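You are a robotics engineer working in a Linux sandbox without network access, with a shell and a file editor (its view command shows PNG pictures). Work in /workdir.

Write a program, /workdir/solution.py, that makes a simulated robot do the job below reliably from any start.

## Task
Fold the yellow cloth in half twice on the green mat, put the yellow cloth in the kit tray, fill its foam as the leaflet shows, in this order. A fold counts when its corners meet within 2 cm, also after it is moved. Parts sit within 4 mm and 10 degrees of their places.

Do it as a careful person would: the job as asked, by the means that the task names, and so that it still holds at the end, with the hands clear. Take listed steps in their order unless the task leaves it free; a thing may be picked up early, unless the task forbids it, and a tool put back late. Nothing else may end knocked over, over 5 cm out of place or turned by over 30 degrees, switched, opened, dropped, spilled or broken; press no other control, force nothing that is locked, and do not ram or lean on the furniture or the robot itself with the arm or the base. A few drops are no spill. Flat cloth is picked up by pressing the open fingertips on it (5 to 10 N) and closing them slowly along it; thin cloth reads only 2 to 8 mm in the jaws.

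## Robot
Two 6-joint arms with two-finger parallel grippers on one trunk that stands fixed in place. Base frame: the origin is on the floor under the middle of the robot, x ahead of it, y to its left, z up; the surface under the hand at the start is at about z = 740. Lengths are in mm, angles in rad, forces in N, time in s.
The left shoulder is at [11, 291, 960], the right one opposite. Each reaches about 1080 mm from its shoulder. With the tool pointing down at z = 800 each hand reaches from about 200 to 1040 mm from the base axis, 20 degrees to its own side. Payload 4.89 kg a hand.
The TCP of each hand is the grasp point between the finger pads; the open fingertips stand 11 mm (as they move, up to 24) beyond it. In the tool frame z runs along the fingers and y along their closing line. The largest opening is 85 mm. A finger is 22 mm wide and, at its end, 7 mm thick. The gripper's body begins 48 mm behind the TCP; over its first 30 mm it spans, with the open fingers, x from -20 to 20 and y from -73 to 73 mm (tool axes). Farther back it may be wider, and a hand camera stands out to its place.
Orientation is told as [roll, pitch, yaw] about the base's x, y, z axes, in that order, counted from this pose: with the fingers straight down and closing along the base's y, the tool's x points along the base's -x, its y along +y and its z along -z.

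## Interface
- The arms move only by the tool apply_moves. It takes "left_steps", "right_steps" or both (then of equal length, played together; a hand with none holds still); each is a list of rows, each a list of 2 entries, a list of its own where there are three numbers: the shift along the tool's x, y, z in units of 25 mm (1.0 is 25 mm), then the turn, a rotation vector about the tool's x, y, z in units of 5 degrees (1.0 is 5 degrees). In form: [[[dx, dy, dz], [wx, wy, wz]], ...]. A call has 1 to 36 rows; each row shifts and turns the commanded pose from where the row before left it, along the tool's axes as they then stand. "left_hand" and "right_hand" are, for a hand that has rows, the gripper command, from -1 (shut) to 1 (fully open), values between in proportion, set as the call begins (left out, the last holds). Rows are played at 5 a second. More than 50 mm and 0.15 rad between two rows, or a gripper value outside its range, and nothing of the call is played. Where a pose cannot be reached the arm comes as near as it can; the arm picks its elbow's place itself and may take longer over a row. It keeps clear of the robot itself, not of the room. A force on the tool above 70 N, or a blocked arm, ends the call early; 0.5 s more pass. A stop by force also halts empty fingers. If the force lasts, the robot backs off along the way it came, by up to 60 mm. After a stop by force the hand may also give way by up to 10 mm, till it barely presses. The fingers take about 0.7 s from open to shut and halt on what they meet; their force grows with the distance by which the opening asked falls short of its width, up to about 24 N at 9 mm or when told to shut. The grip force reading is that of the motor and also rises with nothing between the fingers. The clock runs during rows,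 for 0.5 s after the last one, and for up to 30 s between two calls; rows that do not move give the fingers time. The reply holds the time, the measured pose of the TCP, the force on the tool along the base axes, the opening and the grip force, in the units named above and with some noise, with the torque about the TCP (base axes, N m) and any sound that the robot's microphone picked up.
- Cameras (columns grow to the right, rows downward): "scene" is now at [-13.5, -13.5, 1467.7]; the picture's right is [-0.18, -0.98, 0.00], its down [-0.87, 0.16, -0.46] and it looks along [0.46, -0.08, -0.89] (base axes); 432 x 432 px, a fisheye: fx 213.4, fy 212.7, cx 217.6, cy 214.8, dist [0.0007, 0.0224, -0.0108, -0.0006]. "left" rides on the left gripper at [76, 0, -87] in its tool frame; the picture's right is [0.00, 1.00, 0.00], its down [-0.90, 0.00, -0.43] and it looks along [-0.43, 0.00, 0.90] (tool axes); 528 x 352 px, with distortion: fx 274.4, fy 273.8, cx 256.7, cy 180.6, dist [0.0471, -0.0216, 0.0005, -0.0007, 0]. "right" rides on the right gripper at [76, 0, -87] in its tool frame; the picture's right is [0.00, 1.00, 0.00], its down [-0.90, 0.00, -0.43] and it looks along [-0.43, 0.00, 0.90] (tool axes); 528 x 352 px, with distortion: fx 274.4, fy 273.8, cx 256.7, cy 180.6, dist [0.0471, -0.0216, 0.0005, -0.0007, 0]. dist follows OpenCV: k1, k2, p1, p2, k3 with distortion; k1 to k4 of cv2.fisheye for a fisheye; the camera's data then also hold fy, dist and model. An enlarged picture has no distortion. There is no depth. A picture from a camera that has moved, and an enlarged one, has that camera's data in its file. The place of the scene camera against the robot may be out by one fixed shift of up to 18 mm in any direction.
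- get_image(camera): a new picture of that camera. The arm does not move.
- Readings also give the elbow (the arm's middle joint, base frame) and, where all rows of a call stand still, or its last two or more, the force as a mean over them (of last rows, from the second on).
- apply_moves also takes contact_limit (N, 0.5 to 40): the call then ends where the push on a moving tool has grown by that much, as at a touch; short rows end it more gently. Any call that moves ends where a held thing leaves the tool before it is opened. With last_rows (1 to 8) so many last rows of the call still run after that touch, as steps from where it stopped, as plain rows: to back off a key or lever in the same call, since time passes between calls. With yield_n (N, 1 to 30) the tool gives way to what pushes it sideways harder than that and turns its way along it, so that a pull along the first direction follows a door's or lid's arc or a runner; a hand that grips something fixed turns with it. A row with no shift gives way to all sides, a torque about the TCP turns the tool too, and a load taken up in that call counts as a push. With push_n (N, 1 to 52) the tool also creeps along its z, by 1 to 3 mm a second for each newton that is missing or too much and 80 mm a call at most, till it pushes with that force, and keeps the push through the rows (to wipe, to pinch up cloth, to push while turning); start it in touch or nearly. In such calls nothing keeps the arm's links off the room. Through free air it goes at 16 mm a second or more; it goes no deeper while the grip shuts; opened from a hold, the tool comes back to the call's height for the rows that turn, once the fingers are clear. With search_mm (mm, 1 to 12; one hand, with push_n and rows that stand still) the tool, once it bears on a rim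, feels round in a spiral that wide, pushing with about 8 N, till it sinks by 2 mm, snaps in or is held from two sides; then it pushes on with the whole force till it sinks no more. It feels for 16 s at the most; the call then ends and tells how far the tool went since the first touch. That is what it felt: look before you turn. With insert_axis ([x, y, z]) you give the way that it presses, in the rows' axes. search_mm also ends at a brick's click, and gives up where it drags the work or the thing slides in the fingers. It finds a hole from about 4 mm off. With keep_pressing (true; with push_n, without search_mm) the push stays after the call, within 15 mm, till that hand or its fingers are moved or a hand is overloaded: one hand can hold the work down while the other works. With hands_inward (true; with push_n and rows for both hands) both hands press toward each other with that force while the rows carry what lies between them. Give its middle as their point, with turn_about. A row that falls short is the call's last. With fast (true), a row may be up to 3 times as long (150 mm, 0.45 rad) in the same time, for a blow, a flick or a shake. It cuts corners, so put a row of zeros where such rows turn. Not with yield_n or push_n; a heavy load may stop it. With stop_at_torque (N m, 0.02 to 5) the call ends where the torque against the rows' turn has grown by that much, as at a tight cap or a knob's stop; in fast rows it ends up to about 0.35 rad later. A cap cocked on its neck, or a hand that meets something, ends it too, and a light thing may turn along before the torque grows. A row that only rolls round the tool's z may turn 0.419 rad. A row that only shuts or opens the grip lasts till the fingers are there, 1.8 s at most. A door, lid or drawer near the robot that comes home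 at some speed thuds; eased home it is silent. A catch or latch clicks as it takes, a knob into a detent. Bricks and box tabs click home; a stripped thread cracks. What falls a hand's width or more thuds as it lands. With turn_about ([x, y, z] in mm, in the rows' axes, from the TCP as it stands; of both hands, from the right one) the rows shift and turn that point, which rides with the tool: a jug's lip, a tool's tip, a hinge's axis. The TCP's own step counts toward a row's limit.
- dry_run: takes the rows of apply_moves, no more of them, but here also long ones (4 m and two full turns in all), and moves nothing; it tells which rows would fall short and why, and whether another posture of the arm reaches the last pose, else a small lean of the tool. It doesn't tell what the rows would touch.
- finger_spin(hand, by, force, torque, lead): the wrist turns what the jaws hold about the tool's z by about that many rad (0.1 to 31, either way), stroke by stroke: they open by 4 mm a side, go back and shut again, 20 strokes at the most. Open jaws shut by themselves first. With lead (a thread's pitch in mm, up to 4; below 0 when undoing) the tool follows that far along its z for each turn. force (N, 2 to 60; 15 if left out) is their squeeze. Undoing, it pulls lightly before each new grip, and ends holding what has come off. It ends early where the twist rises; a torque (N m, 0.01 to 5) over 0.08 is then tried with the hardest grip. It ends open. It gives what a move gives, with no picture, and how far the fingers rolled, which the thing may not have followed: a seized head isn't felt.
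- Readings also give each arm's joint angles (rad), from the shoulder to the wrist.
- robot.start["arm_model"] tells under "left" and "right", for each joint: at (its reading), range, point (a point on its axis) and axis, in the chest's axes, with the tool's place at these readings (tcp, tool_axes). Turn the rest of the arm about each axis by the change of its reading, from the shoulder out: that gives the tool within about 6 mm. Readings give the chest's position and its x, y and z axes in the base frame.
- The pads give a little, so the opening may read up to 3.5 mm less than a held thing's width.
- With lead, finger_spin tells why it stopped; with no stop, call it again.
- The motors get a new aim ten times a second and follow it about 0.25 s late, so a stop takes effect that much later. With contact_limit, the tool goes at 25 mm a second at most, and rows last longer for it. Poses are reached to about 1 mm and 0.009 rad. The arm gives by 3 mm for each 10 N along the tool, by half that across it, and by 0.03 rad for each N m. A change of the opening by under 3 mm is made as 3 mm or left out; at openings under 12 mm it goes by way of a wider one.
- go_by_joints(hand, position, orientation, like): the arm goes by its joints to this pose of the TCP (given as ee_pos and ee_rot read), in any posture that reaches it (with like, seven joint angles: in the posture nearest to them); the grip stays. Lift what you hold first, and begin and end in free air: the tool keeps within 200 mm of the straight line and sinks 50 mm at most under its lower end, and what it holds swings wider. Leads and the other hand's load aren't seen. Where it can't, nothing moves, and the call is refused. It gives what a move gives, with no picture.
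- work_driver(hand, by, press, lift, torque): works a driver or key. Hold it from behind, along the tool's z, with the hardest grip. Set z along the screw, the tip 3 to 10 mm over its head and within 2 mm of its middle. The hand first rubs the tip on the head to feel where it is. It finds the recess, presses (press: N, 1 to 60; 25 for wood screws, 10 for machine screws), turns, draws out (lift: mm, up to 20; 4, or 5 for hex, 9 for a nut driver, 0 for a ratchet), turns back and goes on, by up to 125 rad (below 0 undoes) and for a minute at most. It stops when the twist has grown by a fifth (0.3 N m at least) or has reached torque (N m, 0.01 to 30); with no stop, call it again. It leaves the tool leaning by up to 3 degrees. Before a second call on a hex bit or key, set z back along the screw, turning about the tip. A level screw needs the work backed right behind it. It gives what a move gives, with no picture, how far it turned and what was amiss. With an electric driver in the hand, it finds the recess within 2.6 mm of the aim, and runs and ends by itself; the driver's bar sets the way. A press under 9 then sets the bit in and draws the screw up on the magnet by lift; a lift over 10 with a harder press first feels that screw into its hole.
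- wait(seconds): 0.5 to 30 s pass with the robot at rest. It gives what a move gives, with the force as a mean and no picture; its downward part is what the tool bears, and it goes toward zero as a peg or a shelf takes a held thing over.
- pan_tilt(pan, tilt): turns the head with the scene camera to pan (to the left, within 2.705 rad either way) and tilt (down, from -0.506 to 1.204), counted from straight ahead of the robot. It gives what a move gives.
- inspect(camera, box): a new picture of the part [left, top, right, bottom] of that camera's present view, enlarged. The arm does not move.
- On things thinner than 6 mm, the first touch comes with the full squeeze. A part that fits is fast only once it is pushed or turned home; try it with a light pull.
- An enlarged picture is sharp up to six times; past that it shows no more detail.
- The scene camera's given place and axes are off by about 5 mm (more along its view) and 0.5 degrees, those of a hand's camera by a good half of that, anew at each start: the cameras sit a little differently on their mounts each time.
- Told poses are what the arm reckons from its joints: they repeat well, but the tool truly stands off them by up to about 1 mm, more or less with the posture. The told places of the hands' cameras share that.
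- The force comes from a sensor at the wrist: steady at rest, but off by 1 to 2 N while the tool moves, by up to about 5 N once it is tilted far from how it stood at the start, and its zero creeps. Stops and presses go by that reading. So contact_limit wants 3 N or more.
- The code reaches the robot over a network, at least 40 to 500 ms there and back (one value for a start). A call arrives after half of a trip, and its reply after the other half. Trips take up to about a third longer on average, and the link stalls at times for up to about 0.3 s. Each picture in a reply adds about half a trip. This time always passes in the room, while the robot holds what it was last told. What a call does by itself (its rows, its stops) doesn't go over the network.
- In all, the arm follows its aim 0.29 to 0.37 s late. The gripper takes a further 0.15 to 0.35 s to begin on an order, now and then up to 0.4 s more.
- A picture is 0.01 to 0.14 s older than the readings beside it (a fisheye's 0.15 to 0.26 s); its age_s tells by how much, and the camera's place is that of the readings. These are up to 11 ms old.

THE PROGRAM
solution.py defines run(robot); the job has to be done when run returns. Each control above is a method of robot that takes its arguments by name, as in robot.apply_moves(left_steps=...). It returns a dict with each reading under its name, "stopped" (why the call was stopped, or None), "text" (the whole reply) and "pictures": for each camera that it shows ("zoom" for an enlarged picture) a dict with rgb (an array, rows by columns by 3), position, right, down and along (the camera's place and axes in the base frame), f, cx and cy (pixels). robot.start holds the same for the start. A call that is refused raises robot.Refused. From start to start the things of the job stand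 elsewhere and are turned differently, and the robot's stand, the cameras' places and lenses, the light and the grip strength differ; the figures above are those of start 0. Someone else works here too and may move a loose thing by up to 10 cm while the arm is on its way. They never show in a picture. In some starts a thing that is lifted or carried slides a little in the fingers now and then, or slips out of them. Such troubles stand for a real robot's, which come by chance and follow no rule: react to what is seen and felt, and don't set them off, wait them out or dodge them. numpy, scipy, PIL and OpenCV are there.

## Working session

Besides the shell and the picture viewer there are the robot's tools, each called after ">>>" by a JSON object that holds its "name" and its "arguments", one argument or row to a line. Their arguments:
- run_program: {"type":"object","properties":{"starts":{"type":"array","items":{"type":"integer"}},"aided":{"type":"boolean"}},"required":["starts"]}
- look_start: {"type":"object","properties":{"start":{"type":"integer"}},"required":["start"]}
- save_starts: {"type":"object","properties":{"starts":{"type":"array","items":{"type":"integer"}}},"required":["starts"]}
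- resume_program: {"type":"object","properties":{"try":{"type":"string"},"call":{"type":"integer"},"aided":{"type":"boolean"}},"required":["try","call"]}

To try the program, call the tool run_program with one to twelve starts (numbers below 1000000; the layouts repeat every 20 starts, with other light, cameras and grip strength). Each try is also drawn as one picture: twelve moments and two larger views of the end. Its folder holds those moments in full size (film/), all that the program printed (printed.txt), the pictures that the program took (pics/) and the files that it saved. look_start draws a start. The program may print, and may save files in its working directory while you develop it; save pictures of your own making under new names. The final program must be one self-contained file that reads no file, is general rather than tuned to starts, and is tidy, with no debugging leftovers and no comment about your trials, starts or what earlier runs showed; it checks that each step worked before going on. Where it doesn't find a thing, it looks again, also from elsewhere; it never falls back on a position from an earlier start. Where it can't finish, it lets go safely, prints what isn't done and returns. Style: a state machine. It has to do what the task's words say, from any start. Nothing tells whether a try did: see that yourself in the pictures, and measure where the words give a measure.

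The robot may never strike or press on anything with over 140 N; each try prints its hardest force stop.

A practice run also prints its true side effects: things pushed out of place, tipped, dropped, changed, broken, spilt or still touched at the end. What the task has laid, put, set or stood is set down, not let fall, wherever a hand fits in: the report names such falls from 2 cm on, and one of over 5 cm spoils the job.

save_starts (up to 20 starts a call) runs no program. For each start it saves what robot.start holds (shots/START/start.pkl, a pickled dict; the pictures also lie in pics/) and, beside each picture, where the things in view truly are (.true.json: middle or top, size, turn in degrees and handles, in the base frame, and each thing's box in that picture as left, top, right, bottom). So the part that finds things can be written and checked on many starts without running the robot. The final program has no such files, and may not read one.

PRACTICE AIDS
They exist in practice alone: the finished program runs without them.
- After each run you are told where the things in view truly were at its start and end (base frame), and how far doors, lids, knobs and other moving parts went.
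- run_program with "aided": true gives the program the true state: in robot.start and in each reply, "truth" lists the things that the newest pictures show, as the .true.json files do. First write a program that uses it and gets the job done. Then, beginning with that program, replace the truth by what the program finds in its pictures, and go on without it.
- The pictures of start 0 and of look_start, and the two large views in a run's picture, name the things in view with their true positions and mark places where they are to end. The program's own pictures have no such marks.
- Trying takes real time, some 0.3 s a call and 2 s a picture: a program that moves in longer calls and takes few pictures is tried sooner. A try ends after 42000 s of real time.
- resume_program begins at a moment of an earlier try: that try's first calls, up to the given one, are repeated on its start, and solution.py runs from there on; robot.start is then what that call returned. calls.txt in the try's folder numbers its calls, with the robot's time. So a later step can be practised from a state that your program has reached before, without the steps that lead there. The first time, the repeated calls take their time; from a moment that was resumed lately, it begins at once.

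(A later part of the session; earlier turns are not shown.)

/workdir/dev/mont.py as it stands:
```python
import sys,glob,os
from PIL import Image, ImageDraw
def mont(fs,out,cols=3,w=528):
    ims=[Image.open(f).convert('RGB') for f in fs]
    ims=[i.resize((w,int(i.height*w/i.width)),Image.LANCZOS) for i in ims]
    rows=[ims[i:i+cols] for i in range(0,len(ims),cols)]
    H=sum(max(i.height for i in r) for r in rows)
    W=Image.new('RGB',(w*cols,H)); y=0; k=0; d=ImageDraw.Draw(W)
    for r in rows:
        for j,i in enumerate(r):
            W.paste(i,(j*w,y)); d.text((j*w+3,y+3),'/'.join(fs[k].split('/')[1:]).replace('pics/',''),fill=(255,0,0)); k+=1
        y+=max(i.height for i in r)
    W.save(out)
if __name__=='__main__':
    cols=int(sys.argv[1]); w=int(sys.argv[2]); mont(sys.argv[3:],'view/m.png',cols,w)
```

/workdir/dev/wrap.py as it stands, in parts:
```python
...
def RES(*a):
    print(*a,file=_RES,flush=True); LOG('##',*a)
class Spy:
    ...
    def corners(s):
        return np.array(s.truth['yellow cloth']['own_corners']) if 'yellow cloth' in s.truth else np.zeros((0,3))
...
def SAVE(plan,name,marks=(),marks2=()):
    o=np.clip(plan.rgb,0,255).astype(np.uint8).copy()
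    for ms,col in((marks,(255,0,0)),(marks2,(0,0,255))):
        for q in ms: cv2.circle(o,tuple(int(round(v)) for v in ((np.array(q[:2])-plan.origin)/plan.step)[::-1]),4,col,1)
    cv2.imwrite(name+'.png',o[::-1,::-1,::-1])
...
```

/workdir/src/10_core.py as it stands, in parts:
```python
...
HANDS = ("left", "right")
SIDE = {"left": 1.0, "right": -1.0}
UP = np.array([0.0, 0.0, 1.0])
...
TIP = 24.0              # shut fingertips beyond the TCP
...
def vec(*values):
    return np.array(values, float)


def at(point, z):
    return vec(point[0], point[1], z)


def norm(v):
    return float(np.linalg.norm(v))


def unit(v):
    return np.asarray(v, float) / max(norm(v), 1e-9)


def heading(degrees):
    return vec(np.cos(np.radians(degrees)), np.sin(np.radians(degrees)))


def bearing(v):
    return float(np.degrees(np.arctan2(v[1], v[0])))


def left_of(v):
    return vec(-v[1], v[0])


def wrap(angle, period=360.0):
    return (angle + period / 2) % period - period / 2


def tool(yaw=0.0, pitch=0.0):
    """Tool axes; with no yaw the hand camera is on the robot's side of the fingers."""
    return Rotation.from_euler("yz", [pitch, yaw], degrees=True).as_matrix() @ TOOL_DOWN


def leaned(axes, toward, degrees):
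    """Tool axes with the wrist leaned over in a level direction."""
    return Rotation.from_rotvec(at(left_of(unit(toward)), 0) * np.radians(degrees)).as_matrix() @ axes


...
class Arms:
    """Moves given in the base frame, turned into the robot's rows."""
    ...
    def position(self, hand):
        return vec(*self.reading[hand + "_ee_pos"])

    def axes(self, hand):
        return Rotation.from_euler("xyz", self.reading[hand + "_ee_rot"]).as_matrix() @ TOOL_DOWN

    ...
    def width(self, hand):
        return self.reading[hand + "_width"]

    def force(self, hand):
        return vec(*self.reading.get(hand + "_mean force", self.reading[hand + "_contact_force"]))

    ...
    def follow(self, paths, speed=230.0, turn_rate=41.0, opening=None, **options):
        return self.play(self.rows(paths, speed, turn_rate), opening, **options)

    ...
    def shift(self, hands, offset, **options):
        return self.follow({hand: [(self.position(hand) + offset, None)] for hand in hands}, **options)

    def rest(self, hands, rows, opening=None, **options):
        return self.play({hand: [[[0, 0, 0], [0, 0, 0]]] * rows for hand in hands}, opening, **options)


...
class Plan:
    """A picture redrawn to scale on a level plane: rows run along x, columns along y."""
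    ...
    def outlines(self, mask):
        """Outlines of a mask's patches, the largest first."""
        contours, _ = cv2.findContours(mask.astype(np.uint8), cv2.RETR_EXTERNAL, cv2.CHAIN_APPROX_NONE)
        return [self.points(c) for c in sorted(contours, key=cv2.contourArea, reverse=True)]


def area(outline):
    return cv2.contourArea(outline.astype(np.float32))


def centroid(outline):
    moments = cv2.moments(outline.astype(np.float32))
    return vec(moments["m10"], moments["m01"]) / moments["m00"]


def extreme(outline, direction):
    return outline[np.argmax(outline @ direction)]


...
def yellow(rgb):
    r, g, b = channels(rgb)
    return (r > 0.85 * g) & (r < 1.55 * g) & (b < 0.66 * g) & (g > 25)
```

View /workdir/view/m.png

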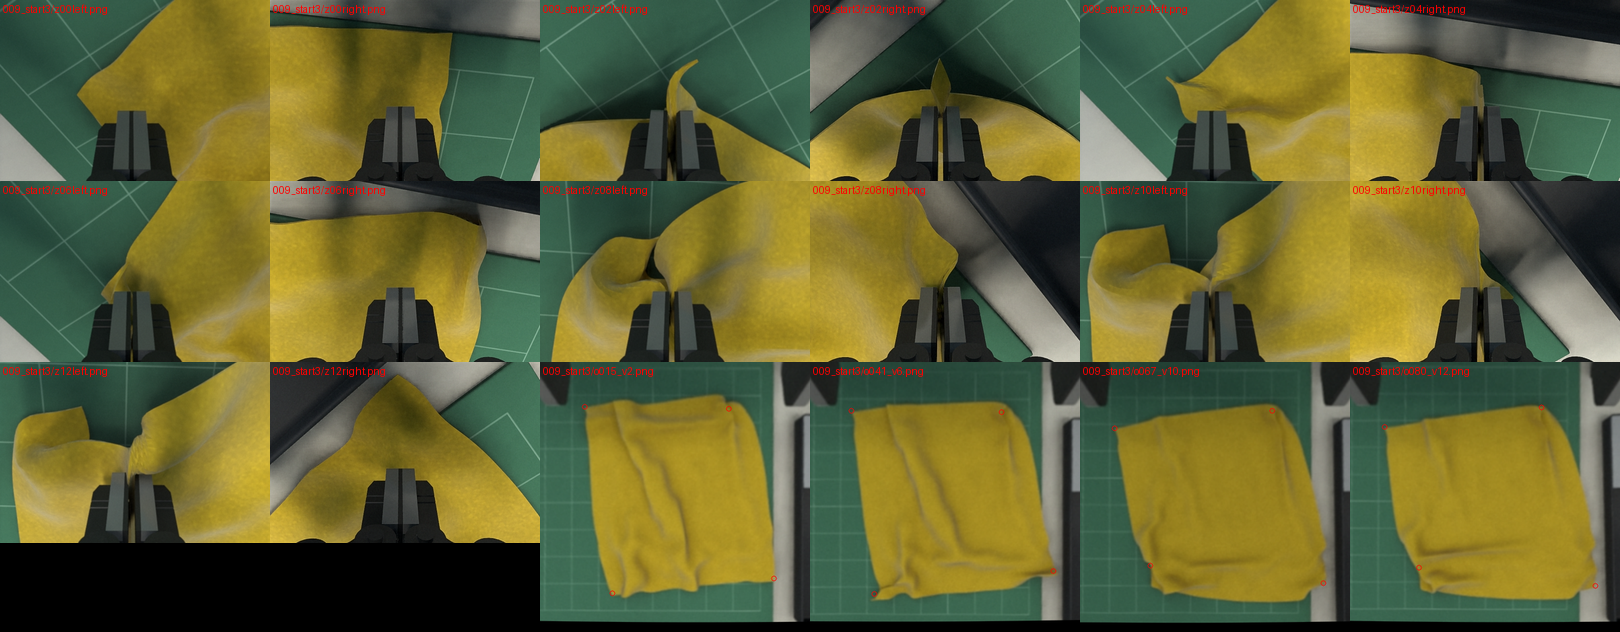

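```bash
cd /workdir
cat > dev/c1.py <<'EOF'
MZ=744.; L=300.
def look(a,robot,c,name,z=1090):
    paths={'left':[(at(c+[40,0],z),tool(0,15))]}
    paths['right']=[(vec(560,min(c[1]-330,-250),960),tool(45))]
    a.follow(paths,opening=85)
    p=robot.get_image(camera='left')['pictures']['left']
    pl=Plan(p,c,210,MZ+2); o=pl.outlines(yellow(pl.rgb))[0]
    SAVE(pl,f'o{SPY.n:03d}_'+name,SPY.corners())
    RES(SPY.n,name,'area',round(area(o)),SPY.corners().astype(int).tolist(),SPY.truth['yellow cloth']['lies_open'],SPY.truth['yellow cloth']['top_z'])
    return o
def pinch(a,grips,opening=50,force=7,high=60,low=6):
    a.follow({h:[(at(p,max(a.position(h)[2]-100,MZ+TIP+high)),R),(at(p,MZ+TIP+high),R),(at(p,MZ+TIP+low),R)] for h,(p,R) in grips.items()},opening=opening)
    todo=list(grips)
    for k in range(3):
        a.rest(todo,4,push_n=force)
        a.rest(todo,6,opening=0,push_n=force)
        w=[(a.width(h),a.reading[h+'_grasp_force']) for h in todo]
        a.rest(todo,2,opening=0)
        a.shift(todo,UP*14,speed=60)
        RES('   pinch',opening,force,[h[0] for h in todo],w,[(a.width(h),a.reading[h+'_grasp_force']) for h in todo])
        todo=[h for h in todo if a.width(h)<0.8]
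        if not todo: return True
        opening+=10; a.rest(todo,3,opening=opening)
    return False
def release(a,hands,opening=50,press=0):
    if press:
        a.rest(hands,3,push_n=press); a.rest(hands,4,opening=opening,push_n=press)
    else: a.rest(hands,3,opening=opening)
    a.shift(hands,UP*70,speed=120)
def drag(a,o,to):
    tip=extreme(o,vec(-1,0)); g=o[o[:,0]<tip[0]+70].mean(0)+[8,0]
    pinch(a,{'left':(g,tool(0))},opening=60)
    d=to-centroid(o)
    a.follow({'left':[(at(g,785),None),(at(g+[d[0]*.3,d[1]],785),None),(at(g+d,785),None),(at(g+d,778),None)]},speed=140)
    release(a,['left'],60)
    return to
def along(o,p,sign,dist):
    i=np.argmin(np.linalg.norm(o-p,axis=1)); q=np.roll(o,-i,0)[::sign]
    return unit(q[np.argmax(np.linalg.norm(q-p,axis=1)>dist)]-p)
def spread(a,o,u,home,opening,fan=45,press=0,force=7):
    b=bearing(u); c=centroid(o); sg=np.sign(u[0])
    pts=sorted([extreme(o,heading(b+s*fan)) for s in(1,-1)],key=lambda p:-p[1]); grips={}
    for h,p in zip(HANDS,pts):
        sd=min([along(o,p,s,60) for s in(1,-1)],key=lambda d:d@u); inw=left_of(sd)*np.sign(left_of(sd)@(c-p))
        grips[h]=(p+inw*12+sd*(opening/2+8),tool(bearing(inw)))
    if not pinch(a,grips,opening,force):
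        release(a,HANDS); return c
    gap=norm(grips['left'][0]-grips['right'][0])/2; x=home[0]-150*sg; y=home[1]
    R={h:leaned(tool(-90*SIDE[h]),vec(-1,0),0 if sg>0 else 20) for h in HANDS}
    a.follow({h:[(at(grips[h][0]-u*40,900),None),(vec(x,y+SIDE[h]*gap,1075),R[h])] for h in HANDS})
    a.follow({h:[(vec(x,y+SIDE[h]*145,1075),None)] for h in HANDS},speed=20,contact_limit=3)
    gap=(a.position('left')[1]-a.position('right')[1])/2; RES('   gap',round(2*gap),a.force('left'),a.force('right'),a.width('left'),a.width('right'),SPY.corners().astype(int).tolist())
    gap-=1
    path=[(-10,1050),(30,990),(170,840),(250,790),(285,774)]
    a.follow({h:[(vec(x+px*sg,y+SIDE[h]*gap,z),R[h] if k<2 else tool(-90*SIDE[h])) for k,(px,z) in enumerate(path)] for h in HANDS},speed=150)
    release(a,HANDS,opening,press)
    return home
def flatten(a,robot,var):
    mat=vec(*SPY.truth['kit tray_top']['top'][:2])+[95,370]; home=mat+[-40,-60]
    o=look(a,robot,vec(*SPY.truth['yellow cloth']['centre'][:2]),'start')
    c=drag(a,o,vec(620,home[1]-20)); o=look(a,robot,c,'dragged')
    m=cv2.moments(o.astype(np.float32)); u=heading(np.degrees(0.5*np.arctan2(2*m['mu11'],m['mu20']-m['mu02'])))
    c=spread(a,o,u,home,50,55); o=look(a,robot,c,'s1')
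    for k,v in enumerate(var):
        c=spread(a,o,vec(-1 if k%2==0 else 1,0),home,**v); o=look(a,robot,c,f's{k+2}')
    return o,home
EOF
cat > dev/e4.py <<'EOF'
def run(robot):
    a=Arms(robot); flatten(a,robot,[dict(opening=50),dict(opening=50,press=3),dict(opening=45,press=3)])
EOF
cat src/10_core.py dev/c1.py dev/e4.py dev/wrap.py > solution.py
```

```text
(no output)
```

>>> {"name": "run_program", "arguments": {
  "starts": [0,5,7,18],
  "aided": true
}}

```text
start 0: the program ran to its end; ended at 157 s after 62 calls; force stops 0; side effects: none; picture: runs/010_start0/film.png
truly, at the start (base frame, mm): yellow cloth middle [771.0, 245.0, 759.0], its own corners [[745.0, 285.0, 748.0], [690.0, 237.0, 745.0], [881.0, 188.0, 745.0], [884.0, 318.0, 745.0]], 31% lying open; green mat top [775.0, 180.0, 744.0], turned 90.0 degrees; kit tray top [680.0, -190.0, 744.0], turned -90.0 degrees; blue spray bottle middle [791.0, -335.0, 789.0], turned -42.0 degrees; red primer bottle middle [868.0, -366.0, 774.0], turned -27.0 degrees; green wax tube middle [481.0, -212.0, 780.0], turned 6.0 degrees; pocket squeegee middle [609.0, -345.0, 789.0], turned -90.0 degrees; felt block middle [708.0, -438.0, 770.0], turned 129.0 degrees; kit tray middle [730.0, -190.0, 755.0], turned -90.0 degrees
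truly, at the end (base frame, mm): yellow cloth middle [693.0, 108.0, 748.0], its own corners [[610.0, 276.0, 745.0], [642.0, -3.0, 745.0], [795.0, -49.0, 754.0], [850.0, 225.0, 745.0]], 79% lying open; green mat top [775.0, 180.0, 744.0], turned 90.0 degrees; kit tray top [680.0, -190.0, 744.0], turned -90.0 degrees; blue spray bottle middle [791.0, -335.0, 789.0], turned -42.0 degrees; red primer bottle middle [868.0, -366.0, 774.0], turned -27.0 degrees; green wax tube middle [481.0, -212.0, 780.0], turned 6.0 degrees; pocket squeegee middle [609.0, -345.0, 789.0], turned -90.0 degrees; felt block middle [708.0, -438.0, 770.0], turned 129.0 degrees; kit tray middle [730.0, -190.0, 755.0], turned -90.0 degrees

start 5: the program ran to its end; ended at 153 s after 62 calls; force stops 0; side effects: none; picture: runs/010_start5/film.png
truly, at the start (base frame, mm): yellow cloth middle [641.0, 194.0, 760.0], its own corners [[595.0, 226.0, 758.0], [568.0, 159.0, 745.0], [759.0, 144.0, 745.0], [742.0, 298.0, 747.0]], 32% lying open; green mat top [675.0, 180.0, 744.0], turned 90.0 degrees; kit tray top [580.0, -190.0, 744.0], turned -90.0 degrees; blue spray bottle middle [681.0, -410.0, 789.0], turned -118.0 degrees; red primer bottle middle [617.0, -355.0, 774.0], turned 105.0 degrees; green wax tube middle [765.0, -371.0, 780.0], turned 141.0 degrees; pocket squeegee middle [509.0, -345.0, 789.0], turned -90.0 degrees; felt block middle [578.0, -460.0, 770.0], turned -22.0 degrees; kit tray middle [630.0, -190.0, 755.0], turned -90.0 degrees
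truly, at the end (base frame, mm): yellow cloth middle [605.0, 114.0, 746.0], its own corners [[511.0, 267.0, 745.0], [520.0, -16.0, 751.0], [735.0, -40.0, 745.0], [754.0, 255.0, 745.0]], 89% lying open; green mat top [675.0, 180.0, 744.0], turned 90.0 degrees; kit tray top [580.0, -190.0, 744.0], turned -90.0 degrees; blue spray bottle middle [681.0, -410.0, 789.0], turned -118.0 degrees; red primer bottle middle [617.0, -355.0, 774.0], turned 105.0 degrees; green wax tube middle [765.0, -371.0, 780.0], turned 141.0 degrees; pocket squeegee middle [509.0, -345.0, 789.0], turned -90.0 degrees; felt block middle [578.0, -460.0, 770.0], turned -22.0 degrees; kit tray middle [630.0, -190.0, 755.0], turned -90.0 degrees; cleaning kit leaflet middle [919.0, -301.0, 873.0], turned -91.0 degrees

start 7: the program ran to its end; ended at 155 s after 62 calls; force stops 0; side effects: none; picture: runs/010_start7/film.png
truly, at the start (base frame, mm): yellow cloth middle [765.0, 146.0, 757.0], its own corners [[730.0, 194.0, 753.0], [685.0, 139.0, 745.0], [878.0, 97.0, 745.0], [870.0, 256.0, 746.0]], 40% lying open; green mat top [775.0, 130.0, 744.0], turned 90.0 degrees; kit tray top [680.0, -240.0, 744.0], turned -90.0 degrees; blue spray bottle middle [670.0, -499.0, 789.0], turned -94.0 degrees; red primer bottle middle [824.0, -427.0, 774.0], turned 78.0 degrees; green wax tube middle [504.0, -442.0, 780.0], turned 160.0 degrees; pocket squeegee middle [609.0, -395.0, 789.0], turned -90.0 degrees; felt block middle [756.0, -433.0, 770.0], turned 24.0 degrees; kit tray middle [730.0, -240.0, 755.0], turned -90.0 degrees
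truly, at the end (base frame, mm): yellow cloth middle [711.0, 69.0, 746.0], its own corners [[615.0, 218.0, 746.0], [613.0, -80.0, 745.0], [853.0, -80.0, 745.0], [855.0, 217.0, 745.0]], 90% lying open; green mat top [775.0, 130.0, 744.0], turned 90.0 degrees; kit tray top [680.0, -240.0, 744.0], turned -90.0 degrees; blue spray bottle middle [670.0, -499.0, 789.0], turned -94.0 degrees; red primer bottle middle [824.0, -427.0, 774.0], turned 78.0 degrees; green wax tube middle [504.0, -442.0, 780.0], turned 160.0 degrees; pocket squeegee middle [609.0, -395.0, 789.0], turned -90.0 degrees; felt block middle [756.0, -433.0, 770.0], turned 24.0 degrees; kit tray middle [730.0, -240.0, 755.0], turned -90.0 degrees

start 18: the program ran to its end; ended at 194 s after 78 calls; force stops 0; side effects: none; picture: runs/010_start18/film.png
truly, at the start (base frame, mm): yellow cloth middle [769.0, 206.0, 760.0], its own corners [[748.0, 249.0, 751.0], [694.0, 212.0, 745.0], [862.0, 117.0, 746.0], [885.0, 272.0, 745.0]], 29% lying open; green mat top [725.0, 130.0, 744.0], turned 90.0 degrees; kit tray top [630.0, -240.0, 744.0], turned -90.0 degrees; blue spray bottle middle [773.0, -467.0, 789.0], turned -32.0 degrees; red primer bottle middle [655.0, -404.0, 774.0], turned -2.0 degrees; green wax tube middle [609.0, -531.0, 780.0], turned -107.0 degrees; pocket squeegee middle [559.0, -395.0, 789.0], turned -90.0 degrees; felt block middle [771.0, -387.0, 770.0], turned 23.0 degrees; kit tray middle [680.0, -240.0, 755.0], turned -90.0 degrees
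truly, at the end (base frame, mm): yellow cloth middle [660.0, 63.0, 747.0], its own corners [[563.0, 206.0, 747.0], [550.0, -63.0, 745.0], [796.0, -64.0, 755.0], [804.0, 208.0, 745.0]], 88% lying open; green mat top [725.0, 130.0, 744.0], turned 90.0 degrees; kit tray top [630.0, -240.0, 744.0], turned -90.0 degrees; blue spray bottle middle [773.0, -467.0, 789.0], turned -32.0 degrees; red primer bottle middle [655.0, -404.0, 774.0], turned -2.0 degrees; green wax tube middle [609.0, -531.0, 780.0], turned -107.0 degrees; pocket squeegee middle [559.0, -395.0, 789.0], turned -90.0 degrees; felt block middle [771.0, -387.0, 770.0], turned 23.0 degrees; kit tray middle [680.0, -240.0, 755.0], turned -90.0 degrees; cleaning kit leaflet middle [974.0, -383.0, 873.0], turned -89.0 degrees
```

```bash
cd /workdir; tail -n 30 runs/010*/res.txt | sed 's/\[\[.*\]\]//';  python3 dev/mont.py 5 300 $(ls runs/010*/o*.png | grep -v _start.png)
```

```text
==> runs/010_start0/res.txt <==
2 start area 27652  0.31 792.0
   pinch 60 7 ['l'] [(4.8, 25.3)] [(4.4, 24.4)]
12 dragged area 28144  0.32 790.0
   pinch 50 7 ['l', 'r'] [(2.8, 6.0), (3.7, 10.5)] [(2.8, 6.6), (3.2, 9.5)]
   gap 217 [-0.2 -0.5 -0.3] [ 0.8 -0.3  0. ] 2.8 3.2 
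24 s1 area 61224  0.67 777.0
   pinch 50 7 ['l', 'r'] [(2.8, 9.6), (3.7, 24.3)] [(2.8, 9.0), (3.7, 23.8)]
   gap 221 [ 1.1 -1.2  1.7] [1.2 2.5 0. ] 2.8 3.7 
36 s2 area 64454  0.71 776.0
   pinch 50 7 ['l', 'r'] [(4.4, 4.1), (3.9, 23.5)] [(2.3, 23.6), (3.7, 24.0)]
   gap 223 [ 0.3 -2.4 -0.1] [ 1.   2.1 -0.2] 2.3 3.7 
49 s3 area 65985  0.74 779.0
   pinch 45 7 ['l', 'r'] [(2.8, 5.6), (3.2, 5.5)] [(2.8, 5.7), (2.8, 4.7)]
   gap 278 [ 1.5 -1.8  1. ] [ 0.8  2.6 -0.3] 2.8 2.8 
62 s4 area 70602  0.79 768.0

==> runs/010_start18/res.txt <==
2 start area 24764  0.29 794.0
   pinch 60 7 ['l'] [(7.2, 23.7)] [(6.7, 20.9)]
12 dragged area 23846  0.28 797.0
   pinch 50 7 ['l', 'r'] [(0.0, 33.5), (6.7, 35.9)] [(0.0, 33.7), (2.9, 18.6)]
   pinch 60 7 ['l'] [(0.0, 33.7)] [(0.0, 34.0)]
   pinch 70 7 ['l'] [(0.0, 32.9)] [(0.0, 33.1)]
32 s1 area 23621  0.27 799.0
   pinch 50 7 ['l', 'r'] [(0.0, 34.0), (0.0, 32.4)] [(0.0, 33.8), (0.0, 32.4)]
   pinch 60 7 ['l', 'r'] [(0.0, 30.1), (0.0, 33.7)] [(0.0, 29.9), (0.0, 33.8)]
   pinch 70 7 ['l', 'r'] [(0.0, 34.0), (0.0, 34.1)] [(0.0, 33.9), (0.0, 33.6)]
52 s2 area 23614  0.27 799.0
   pinch 50 7 ['l', 'r'] [(2.9, 8.7), (4.5, 41.7)] [(2.9, 8.2), (4.5, 42.2)]
   gap 216 [ 0.  -1.4 -0.1] [-0.4  0.9 -0.1] 2.9 4.5 
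65 s3 area 50370  0.57 779.0
   pinch 45 7 ['l', 'r'] [(2.4, 41.7), (1.9, 41.7)] [(2.4, 41.2), (1.9, 41.3)]
   gap 266 [-0.3 -3.2 -0.8] [0.2 2.2 0.6] 2.4 1.9 
78 s4 area 77922  0.88 772.0

==> runs/010_start5/res.txt <==
2 start area 27249  0.32 790.0
   pinch 60 7 ['l'] [(6.4, 14.9)] [(4.8, 29.4)]
12 dragged area 28952  0.34 786.0
   pinch 50 7 ['l', 'r'] [(6.1, 3.0), (3.2, 28.6)] [(2.6, 29.1), (3.2, 28.9)]
   gap 247 [-0.2 -1.1 -0.4] [-0.4  1.4 -0.4] 2.6 3.2 
24 s1 area 77102  0.87 768.0
   pinch 50 7 ['l', 'r'] [(4.5, 3.4), (2.9, 29.3)] [(2.6, 28.4), (2.6, 28.8)]
   gap 267 [ 0.3 -1.9 -1.2] [-0.7  1.1  1.2] 2.6 2.6 
36 s2 area 78638  0.9 767.0
   pinch 50 7 ['l', 'r'] [(2.9, 7.7), (9.6, 28.9)] [(2.9, 7.7), (9.3, 28.0)]
   gap 277 [ 0.1 -1.1  0.4] [-0.7  1.4  0.3] 2.9 9.3 
49 s3 area 76224  0.86 763.0
   pinch 45 7 ['l', 'r'] [(2.9, 6.0), (2.9, 12.0)] [(2.9, 6.1), (2.6, 11.3)]
   gap 277 [ 0.8 -2.4 -1.4] [-0.7  2.5  1.1] 2.9 2.6 
62 s4 area 78608  0.89 760.0

==> runs/010_start7/res.txt <==
2 start area 36334  0.4 791.0
   pinch 60 7 ['l'] [(8.1, 17.5)] [(6.5, 14.0)]
12 dragged area 29708  0.34 797.0
   pinch 50 7 ['l', 'r'] [(2.3, 31.0), (7.5, 11.4)] [(2.3, 30.9), (2.3, 30.9)]
   gap 223 [ 0.1 -1.6 -0.3] [-0.1  1.4 -0.2] 2.3 2.3 
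24 s1 area 75180  0.81 770.0
   pinch 50 7 ['l', 'r'] [(2.9, 9.9), (4.4, 4.8)] [(2.9, 9.4), (2.3, 30.5)]
   gap 276 [-1.5 -1.7 -0.7] [-0.2  2.4 -1.1] 2.9 2.3 
36 s2 area 81328  0.89 762.0
   pinch 50 7 ['l', 'r'] [(3.9, 5.6), (4.7, 4.5)] [(2.3, 30.4), (2.3, 31.1)]
   gap 285 [ 0.4 -2.5 -0.1] [ 0.   2.5 -0.8] 2.3 2.3 
49 s3 area 81728  0.9 754.0
   pinch 45 7 ['l', 'r'] [(2.9, 7.4), (2.9, 7.1)] [(2.9, 7.6), (2.9, 7.3)]
   gap 281 [-1.6 -1.5 -0.7] [ 0.1  2.1 -1.8] 2.9 2.9 
62 s4 area 82698  0.9 760.0
```

View /workdir/view/m.png

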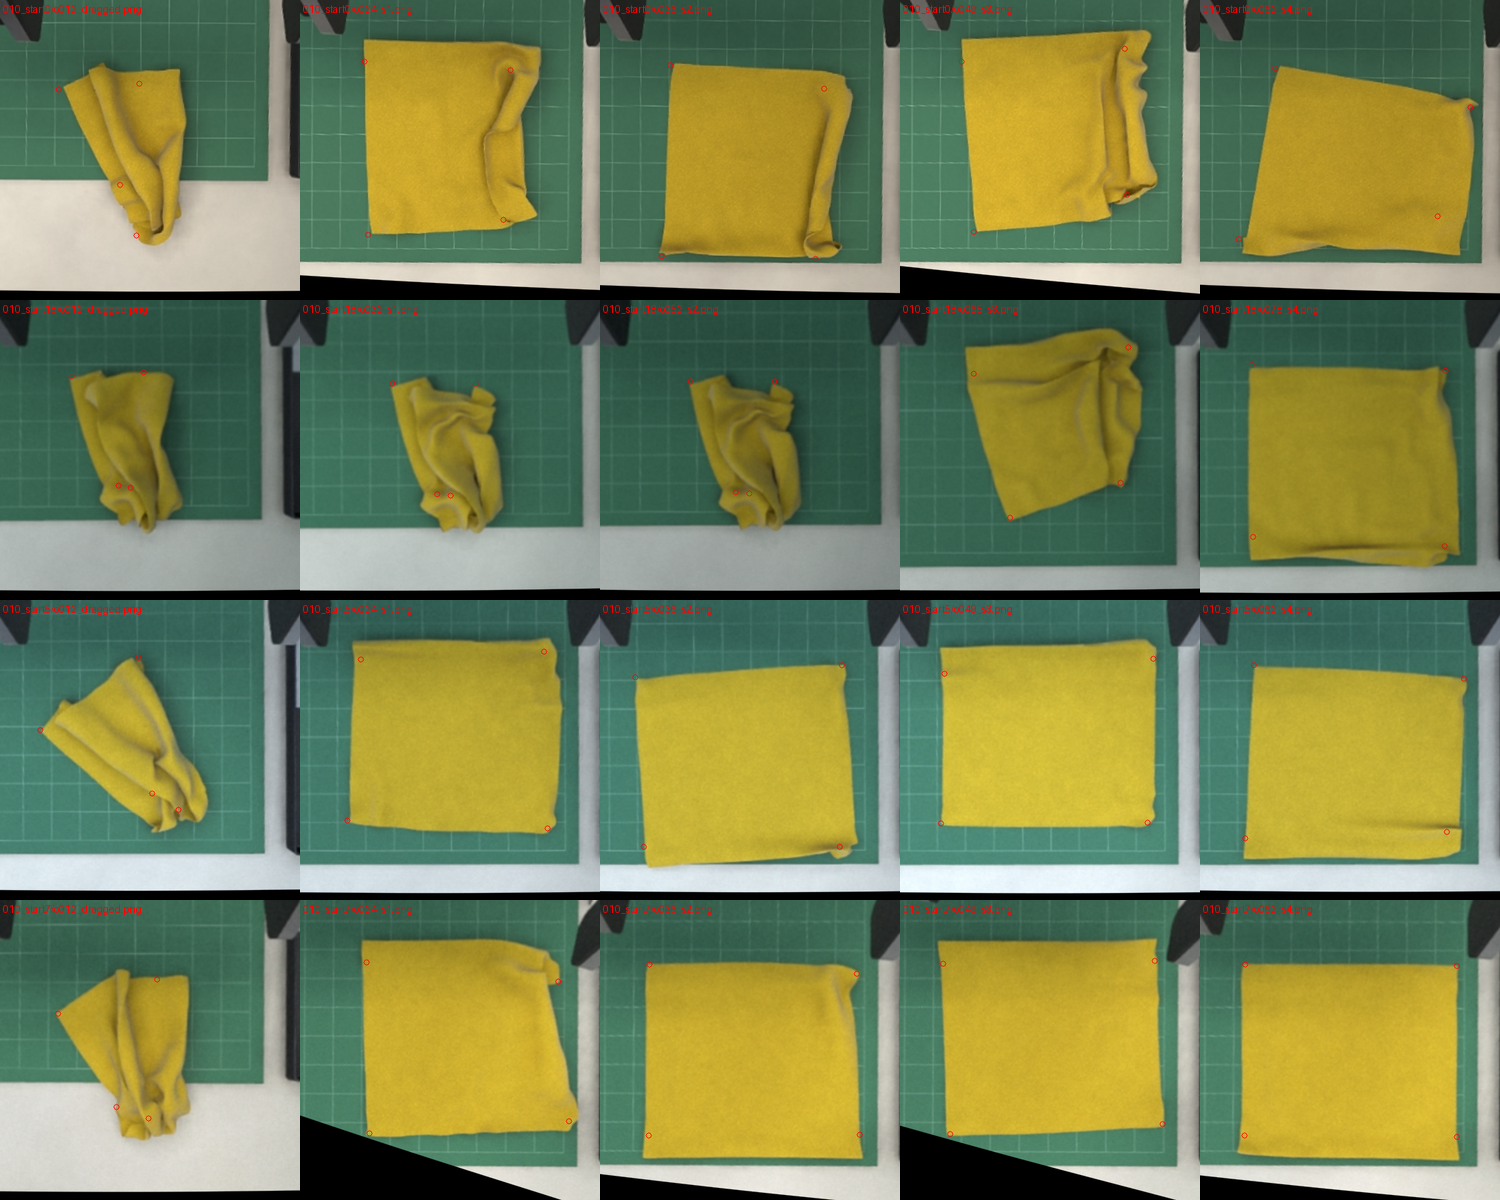

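```bash
cd /workdir && sed -n '/^37 /,/^48 /p' runs/010_start7/log.txt | grep -v '^     r'| cut -c1-150;  sed -n '/^13 /,/^16 /p' runs/010_start18/log.txt | cut -c1-150
```

```text
37 t=92.6 r=272 flatten>spread>pinch  {left_steps: 17, right_steps: 17, left_hand: 0.18, right_hand: 0.18}
     l [822.0, 202.3, 774.0] [ -0.1  -0.1 -93.7] F[0.2, 0.2, 0.0] w50.4 g0.2
     C [[615, 212, 746], [616, -84, 745], [841, -80, 751], [855, 211, 745]] 0.89 761.0
38 t=94.2 r=275 flatten>spread>pinch  {left_steps: 4, right_steps: 4, push_n: 7}
     l [822.1, 202.4, 766.3] [ -0.1  -0.1 -93.7] F[-1.4, 0.1, 7.5] w50.7 g1.0
     C [[615, 212, 746], [616, -84, 746], [841, -81, 744], [855, 211, 744]] 0.89 760.0
39 t=101.0 r=295 flatten>spread>pinch  {left_steps: 6, right_steps: 6, left_hand: -1.0, right_hand: -1.0, push_n: 7}
     l [823.1, 202.0, 769.6] [  0.4  -0.1 -93.7] F[0.9, 0.0, 8.4] w3.9 g5.6
     C [[615, 213, 745], [616, -84, 747], [822, -78, 744], [838, 212, 745]] 0.81 764.0
40 t=102.2 r=298 flatten>spread>pinch  {left_steps: 2, right_steps: 2, left_hand: -1.0, right_hand: -1.0}
     l [823.1, 202.0, 769.6] [  0.4  -0.1 -93.7] F[1.1, -0.1, 8.1] w3.9 g6.4
     C [[615, 213, 745], [616, -84, 747], [822, -78, 744], [838, 212, 745]] 0.81 764.0
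41 t=104.3 r=303 flatten>spread>pinch  {left_steps: 3, right_steps: 3}
     l [821.9, 202.1, 779.3] [ -0.3  -0.1 -93.7] F[0.5, 0.0, -0.5] w2.3 g30.4
     C [[615, 212, 745], [616, -84, 747], [821, -79, 745], [834, 212, 745]] 0.81 769.0
##    pinch 50 7 ['l', 'r'] [(3.9, 5.6), (4.7, 4.5)] [(2.3, 30.4), (2.3, 31.1)]
42 t=107.3 r=311 _run_code>flatten>spread  {left_steps: 11, right_steps: 11}
     l [583.5, 205.3, 1074.1] [  0.    0.2 -90.5] F[0.2, 0.0, -0.7] w2.3 g30.7
     C [[567, 206, 798], [575, -89, 825], [591, -72, 1040], [588, 216, 1035]] 0.14 1067.0
43 t=109.2 r=317 _run_code>flatten>spread  {left_steps: 5, right_steps: 5, contact_limit: 3}
     l [585.3, 212.0, 1074.8] [  0.1   0.1 -90.5] F[0.4, -2.5, -0.1] w2.3 g31.0
     STOP stopped in row 5 (right hand): the force on the tool changed by as much as was asked; the commanded pose now l
     C [[591, 206, 800], [596, -86, 824], [590, -78, 1037], [590, 221, 1036]] 0.06 1066.0
##    gap 285 [ 0.4 -2.5 -0.1] [ 0.   2.5 -0.8] 2.3 2.3 [[591, 206, 800], [596, -86, 824], [590, -78, 1037], [590, 221, 1036]]
44 t=113.3 r=330 _run_code>flatten>spread  {left_steps: 17, right_steps: 17}
     l [869.8, 213.0, 773.7] [ -0.1  -0.2 -89.6] F[-1.0, -3.3, 0.8] w2.3 g30.9
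     C [[618, 210, 745], [631, -88, 745], [859, -78, 745], [856, 221, 745]] 0.84 764.0
45 t=114.7 r=334 flatten>spread>release  {left_steps: 3, right_steps: 3, push_n: 3}
     l [870.0, 213.2, 772.4] [  0.   -0.2 -89.6] F[-0.7, -3.7, 1.2] w2.3 g31.0
     C [[617, 210, 745], [631, -88, 745], [859, -78, 744], [856, 221, 744]] 0.85 762.0
46 t=117.1 r=339 flatten>spread>release  {left_steps: 4, right_steps: 4, left_hand: 0.18, right_hand: 0.18, push_n: 3}
     l [870.4, 214.4, 768.0] [ -0.1  -0.1 -89.6] F[0.0, 0.2, 0.0] w49.9 g0.0
     C [[617, 210, 745], [631, -88, 745], [860, -77, 745], [856, 220, 745]] 0.9 754.0
47 t=118.9 r=341 flatten>spread>release  {left_steps: 5, right_steps: 5}
     l [870.2, 214.4, 837.4] [ -0.1  -0.1 -89.6] F[0.0, -0.1, -0.3] w49.9 g0.2
     C [[617, 210, 745], [631, -88, 745], [860, -77, 745], [856, 220, 745]] 0.9 754.0
48 t=122.3 r=343 _run_code>flatten>look  {left_steps: 13, right_steps: 13, left_hand: 1.0, right_hand: 1.0}
13 t=32.3 r=119 flatten>spread>pinch  {left_steps: 16, right_steps: 16, left_hand: 0.18, right_hand: 0.18}
     l [690.8, 141.9, 795.0] [  0.3  -4.1 -77.9] F[-3.8, 3.1, 42.9] w49.9 g0.0
     r [689.4, 33.6, 767.1] [ 0.5  3.8 85.1] F[5.1, -3.5, -7.8] w52.5 g7.8
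     C [[570, 94, 756], [567, 78, 746], [729, 59, 745], [724, 160, 745]] 0.29 797.0
14 t=34.2 r=127 flatten>spread>pinch  {left_steps: 4, right_steps: 4, push_n: 7}
     l [688.6, 143.1, 799.6] [  0.1  -1.  -77.5] F[-0.6, -1.4, 14.1] w49.9 g0.0
     r [690.0, 34.2, 767.1] [ 0.4  1.9 85.5] F[-2.9, -6.4, 7.7] w51.5 g5.7
     C [[570, 94, 756], [567, 78, 746], [729, 59, 745], [724, 160, 745]] 0.29 797.0
15 t=38.7 r=152 flatten>spread>pinch  {left_steps: 6, right_steps: 6, left_hand: -1.0, right_hand: -1.0, push_n: 7}
     l [688.5, 144.4, 805.2] [ -0.1  -0.6 -77.5] F[0.4, 1.4, 7.5] w0.0 g33.5
     r [691.8, 37.5, 771.3] [-0.3  0.6 85.4] F[0.3, 0.1, 7.9] w6.7 g35.9
     C [[570, 97, 753], [567, 78, 745], [728, 54, 745], [724, 160, 745]] 0.28 801.0
16 t=40.2 r=160 flatten>spread>pinch  {left_steps: 2, right_steps: 2, left_hand: -1.0, right_hand: -1.0}
```

```bash
cd /workdir
cat > src/15_body.py <<'EOF'

# ---------------------------------------------------------------- arm model

class Body:
    """Where the arms' links are for a pose of the tool, as balls."""

    LINK_RADIUS = 44.0

    def __init__(self, start):
        self.base = {hand: vec(*start["arm_model"][hand]["point"][0]) + start["chest position"] for hand in HANDS}
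        model = start["arm_model"]["left"]
        point, axis, tcp = np.array(model["point"]), np.array(model["axis"]), vec(*model["tcp"])
        self.upper_arm = norm(np.cross(point[3] - point[1], axis[1]))
        self.forearm = norm(point[4] - point[3])
        self.offset = abs((tcp - point[0]) @ axis[1])
        self.wrist = abs((point[6] - point[5]) @ axis[5])
        self.hand = abs((tcp - point[5]) @ axis[6])

    def joints(self, hand, position, axes):
        """The three wrist joints from the hand inward, the elbow, and the reach to spare."""
        top = position - self.hand * axes[:, 2]
        out = (top - self.base[hand])[:2]
        swing = bearing(out) + SIDE[hand] * np.degrees(np.arcsin(min(1.0, self.offset / norm(out))))
        across = at(left_of(heading(swing)), 0)
        middle = top - self.wrist * unit(np.cross(axes[:, 2], across))
        inner = middle + SIDE[hand] * self.offset * across
        span = inner - self.base[hand]
        spare = self.upper_arm + self.forearm - norm(span)
        along = (self.upper_arm ** 2 - self.forearm ** 2 + span @ span) / (2 * norm(span))
        rise = np.sqrt(max(self.upper_arm ** 2 - along ** 2, 0.0))
        elbow = self.base[hand] + along * unit(span) + rise * np.cross(unit(span), across)
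        return top, middle, inner, elbow, spare

    def reaches(self, hand, position, axes):
        return self.joints(hand, position, axes)[-1] > 12

    def balls(self, hand, position, axes):
        """Rows of x, y, z, radius that cover the arm down to the gripper's body."""
        top, middle, inner, elbow, _ = self.joints(hand, position, axes)
        links = [(position - 110 * axes[:, 2], top - 20 * axes[:, 2]), (top, middle),
                 (middle - 20 * unit(top - middle), middle),
                 (middle - 20 * unit(inner - middle), inner + 20 * unit(inner - middle)), (inner, elbow)]
        balls = [[*p, self.LINK_RADIUS] for a, b in links for p in np.linspace(a, b, int(norm(b - a) / 25) + 2)]
        balls.append([*(position + axes @ vec(70, 0, -95)), 35.0])
        balls += [[*(position + axes @ vec(0, y, -65)), 25.0] for y in (-48, 0, 48)]
        return np.array(balls)

    def gap(self, poses):
        """The least room between the two arms."""
        a, b = (self.balls(hand, *poses[hand]) for hand in HANDS)
        return (np.linalg.norm(a[:, None, :3] - b[None, :, :3], axis=2) - a[:, None, 3] - b[None, :, 3]).min()

EOF
cat > dev/t1.py <<'EOF'
exec(open('src/10_core.py').read()+open('src/15_body.py').read())
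import pickle
np.set_printoptions(precision=0,suppress=True)
s=pickle.load(open('shots/0/start.pkl','rb')); B=Body(s); print(B.__dict__)
for h in HANDS: print(B.joints(h,vec(*s[h+'_ee_pos']),tool()), s[h+'_elbow'])
print('hit',B.gap({'left':(vec(691,142,780),tool(-78)),'right':(vec(689,34,775),tool(85))}))
print('ok',B.gap({'left':(vec(704,136,776),tool(-118)),'right':(vec(708,34,776),tool(131))}))
print('ok',B.gap({'left':(vec(643,194,776),tool(-90,-15)),'right':(vec(663,96,776),tool(90,-15))}))
print('avoid',B.gap({'left':(vec(808,59,994),tool(-14,11)),'right':(vec(575,-237,942),tool(7))}))
for half in (58,138):
  for psi in (-90,-60,-45,-30,0,30,45,60,90):
    out=[]
    for lean in (0,5,10,15,20,25):
        P={}
        for h in HANDS:
            d=heading(psi+90*SIDE[h]); R=tool(bearing(-d),-lean); P[h]=(at(vec(700,80)+d*half,745)-24*R[:,2],R)
        out.append(round(B.gap(P)))
    print(half,psi,out)
EOF
python3 dev/t1.py; grep -A2 'flatten>look  {' runs/010_start7/log.txt | grep -v '^--' | cut -c1-120 | sed -n 7,12p
```

```text
{'base': {'left': array([ 60., 420., 960.]), 'right': array([  60., -420.,  960.])}, 'upper_arm': 424.95022204208493, 'forearm': 392.0698917285029, 'offset': np.float64(134.00745000000003), 'wrist': np.float64(99.95849999999997), 'hand': np.float64(242.02802)}
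(array([ 553.,   88., 1308.]), array([ 460.,  124., 1308.]), array([ 508.,  249., 1308.]), array([ 147.,  387., 1375.]), 224.606009178994) [143.8, 380.0, 1375.1]
(array([ 571., -360., 1262.]), array([ 473., -345., 1262.]), array([ 453., -478., 1262.]), array([  84., -424., 1384.]), 317.83880419882195) [84.9, -417.2, 1384.0]
hit 20.06835628388366
ok -1.9770727988340653
ok 68.22567795736168
avoid 258.21219257628616
58 -90 [-71, -30, 13, 59, 105, 141]
58 -60 [-25, 5, 44, 85, 120, 141]
58 -45 [0, 28, 65, 97, 120, 141]
58 -30 [23, 51, 75, 97, 120, 141]
58 0 [28, 51, 75, 97, 120, 141]
58 30 [28, 51, 75, 97, 120, 141]
58 45 [19, 48, 75, 97, 120, 141]
58 60 [-6, 23, 60, 97, 120, 141]
58 90 [-56, -19, 26, 70, 113, 141]
138 -90 [75, 121, 141, 145, 150, 157]
138 -60 [105, 149, 192, 233, 271, 301]
138 -45 [123, 165, 206, 245, 280, 301]
138 -30 [146, 186, 225, 257, 280, 301]
138 0 [188, 211, 235, 257, 280, 301]
138 30 [167, 207, 235, 257, 280, 301]
138 45 [142, 183, 222, 257, 280, 301]
138 60 [120, 162, 204, 243, 279, 301]
138 90 [86, 131, 175, 205, 218, 230]
23 t=56.5 r=198 _run_code>flatten>look  {left_steps: 13, right_steps: 13, left_hand: 1.0, right_hand: 1.0}
     l [791.2, 92.6, 1042.6] [ -2.1  12.1 -17.7] F[0.8, -0.6, 0.3] w85.3 g0.2
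     r [591.8, -236.1, 948.1] [-0.3 -0.1 49.6] F[0.2, 0.1, -0.2] w85.3 g0.0
35 t=88.2 r=269 _run_code>flatten>look  {left_steps: 13, right_steps: 13, left_hand: 1.0, right_hand: 1.0}
     l [763.0, 80.2, 1073.5] [-0.9 13.9 -6. ] F[0.8, -0.3, 0.3] w85.3 g0.0
     r [561.0, -252.6, 956.4] [ 0.   0.  46.4] F[-0.3, 0.1, -0.2] w85.3 g0.1
```

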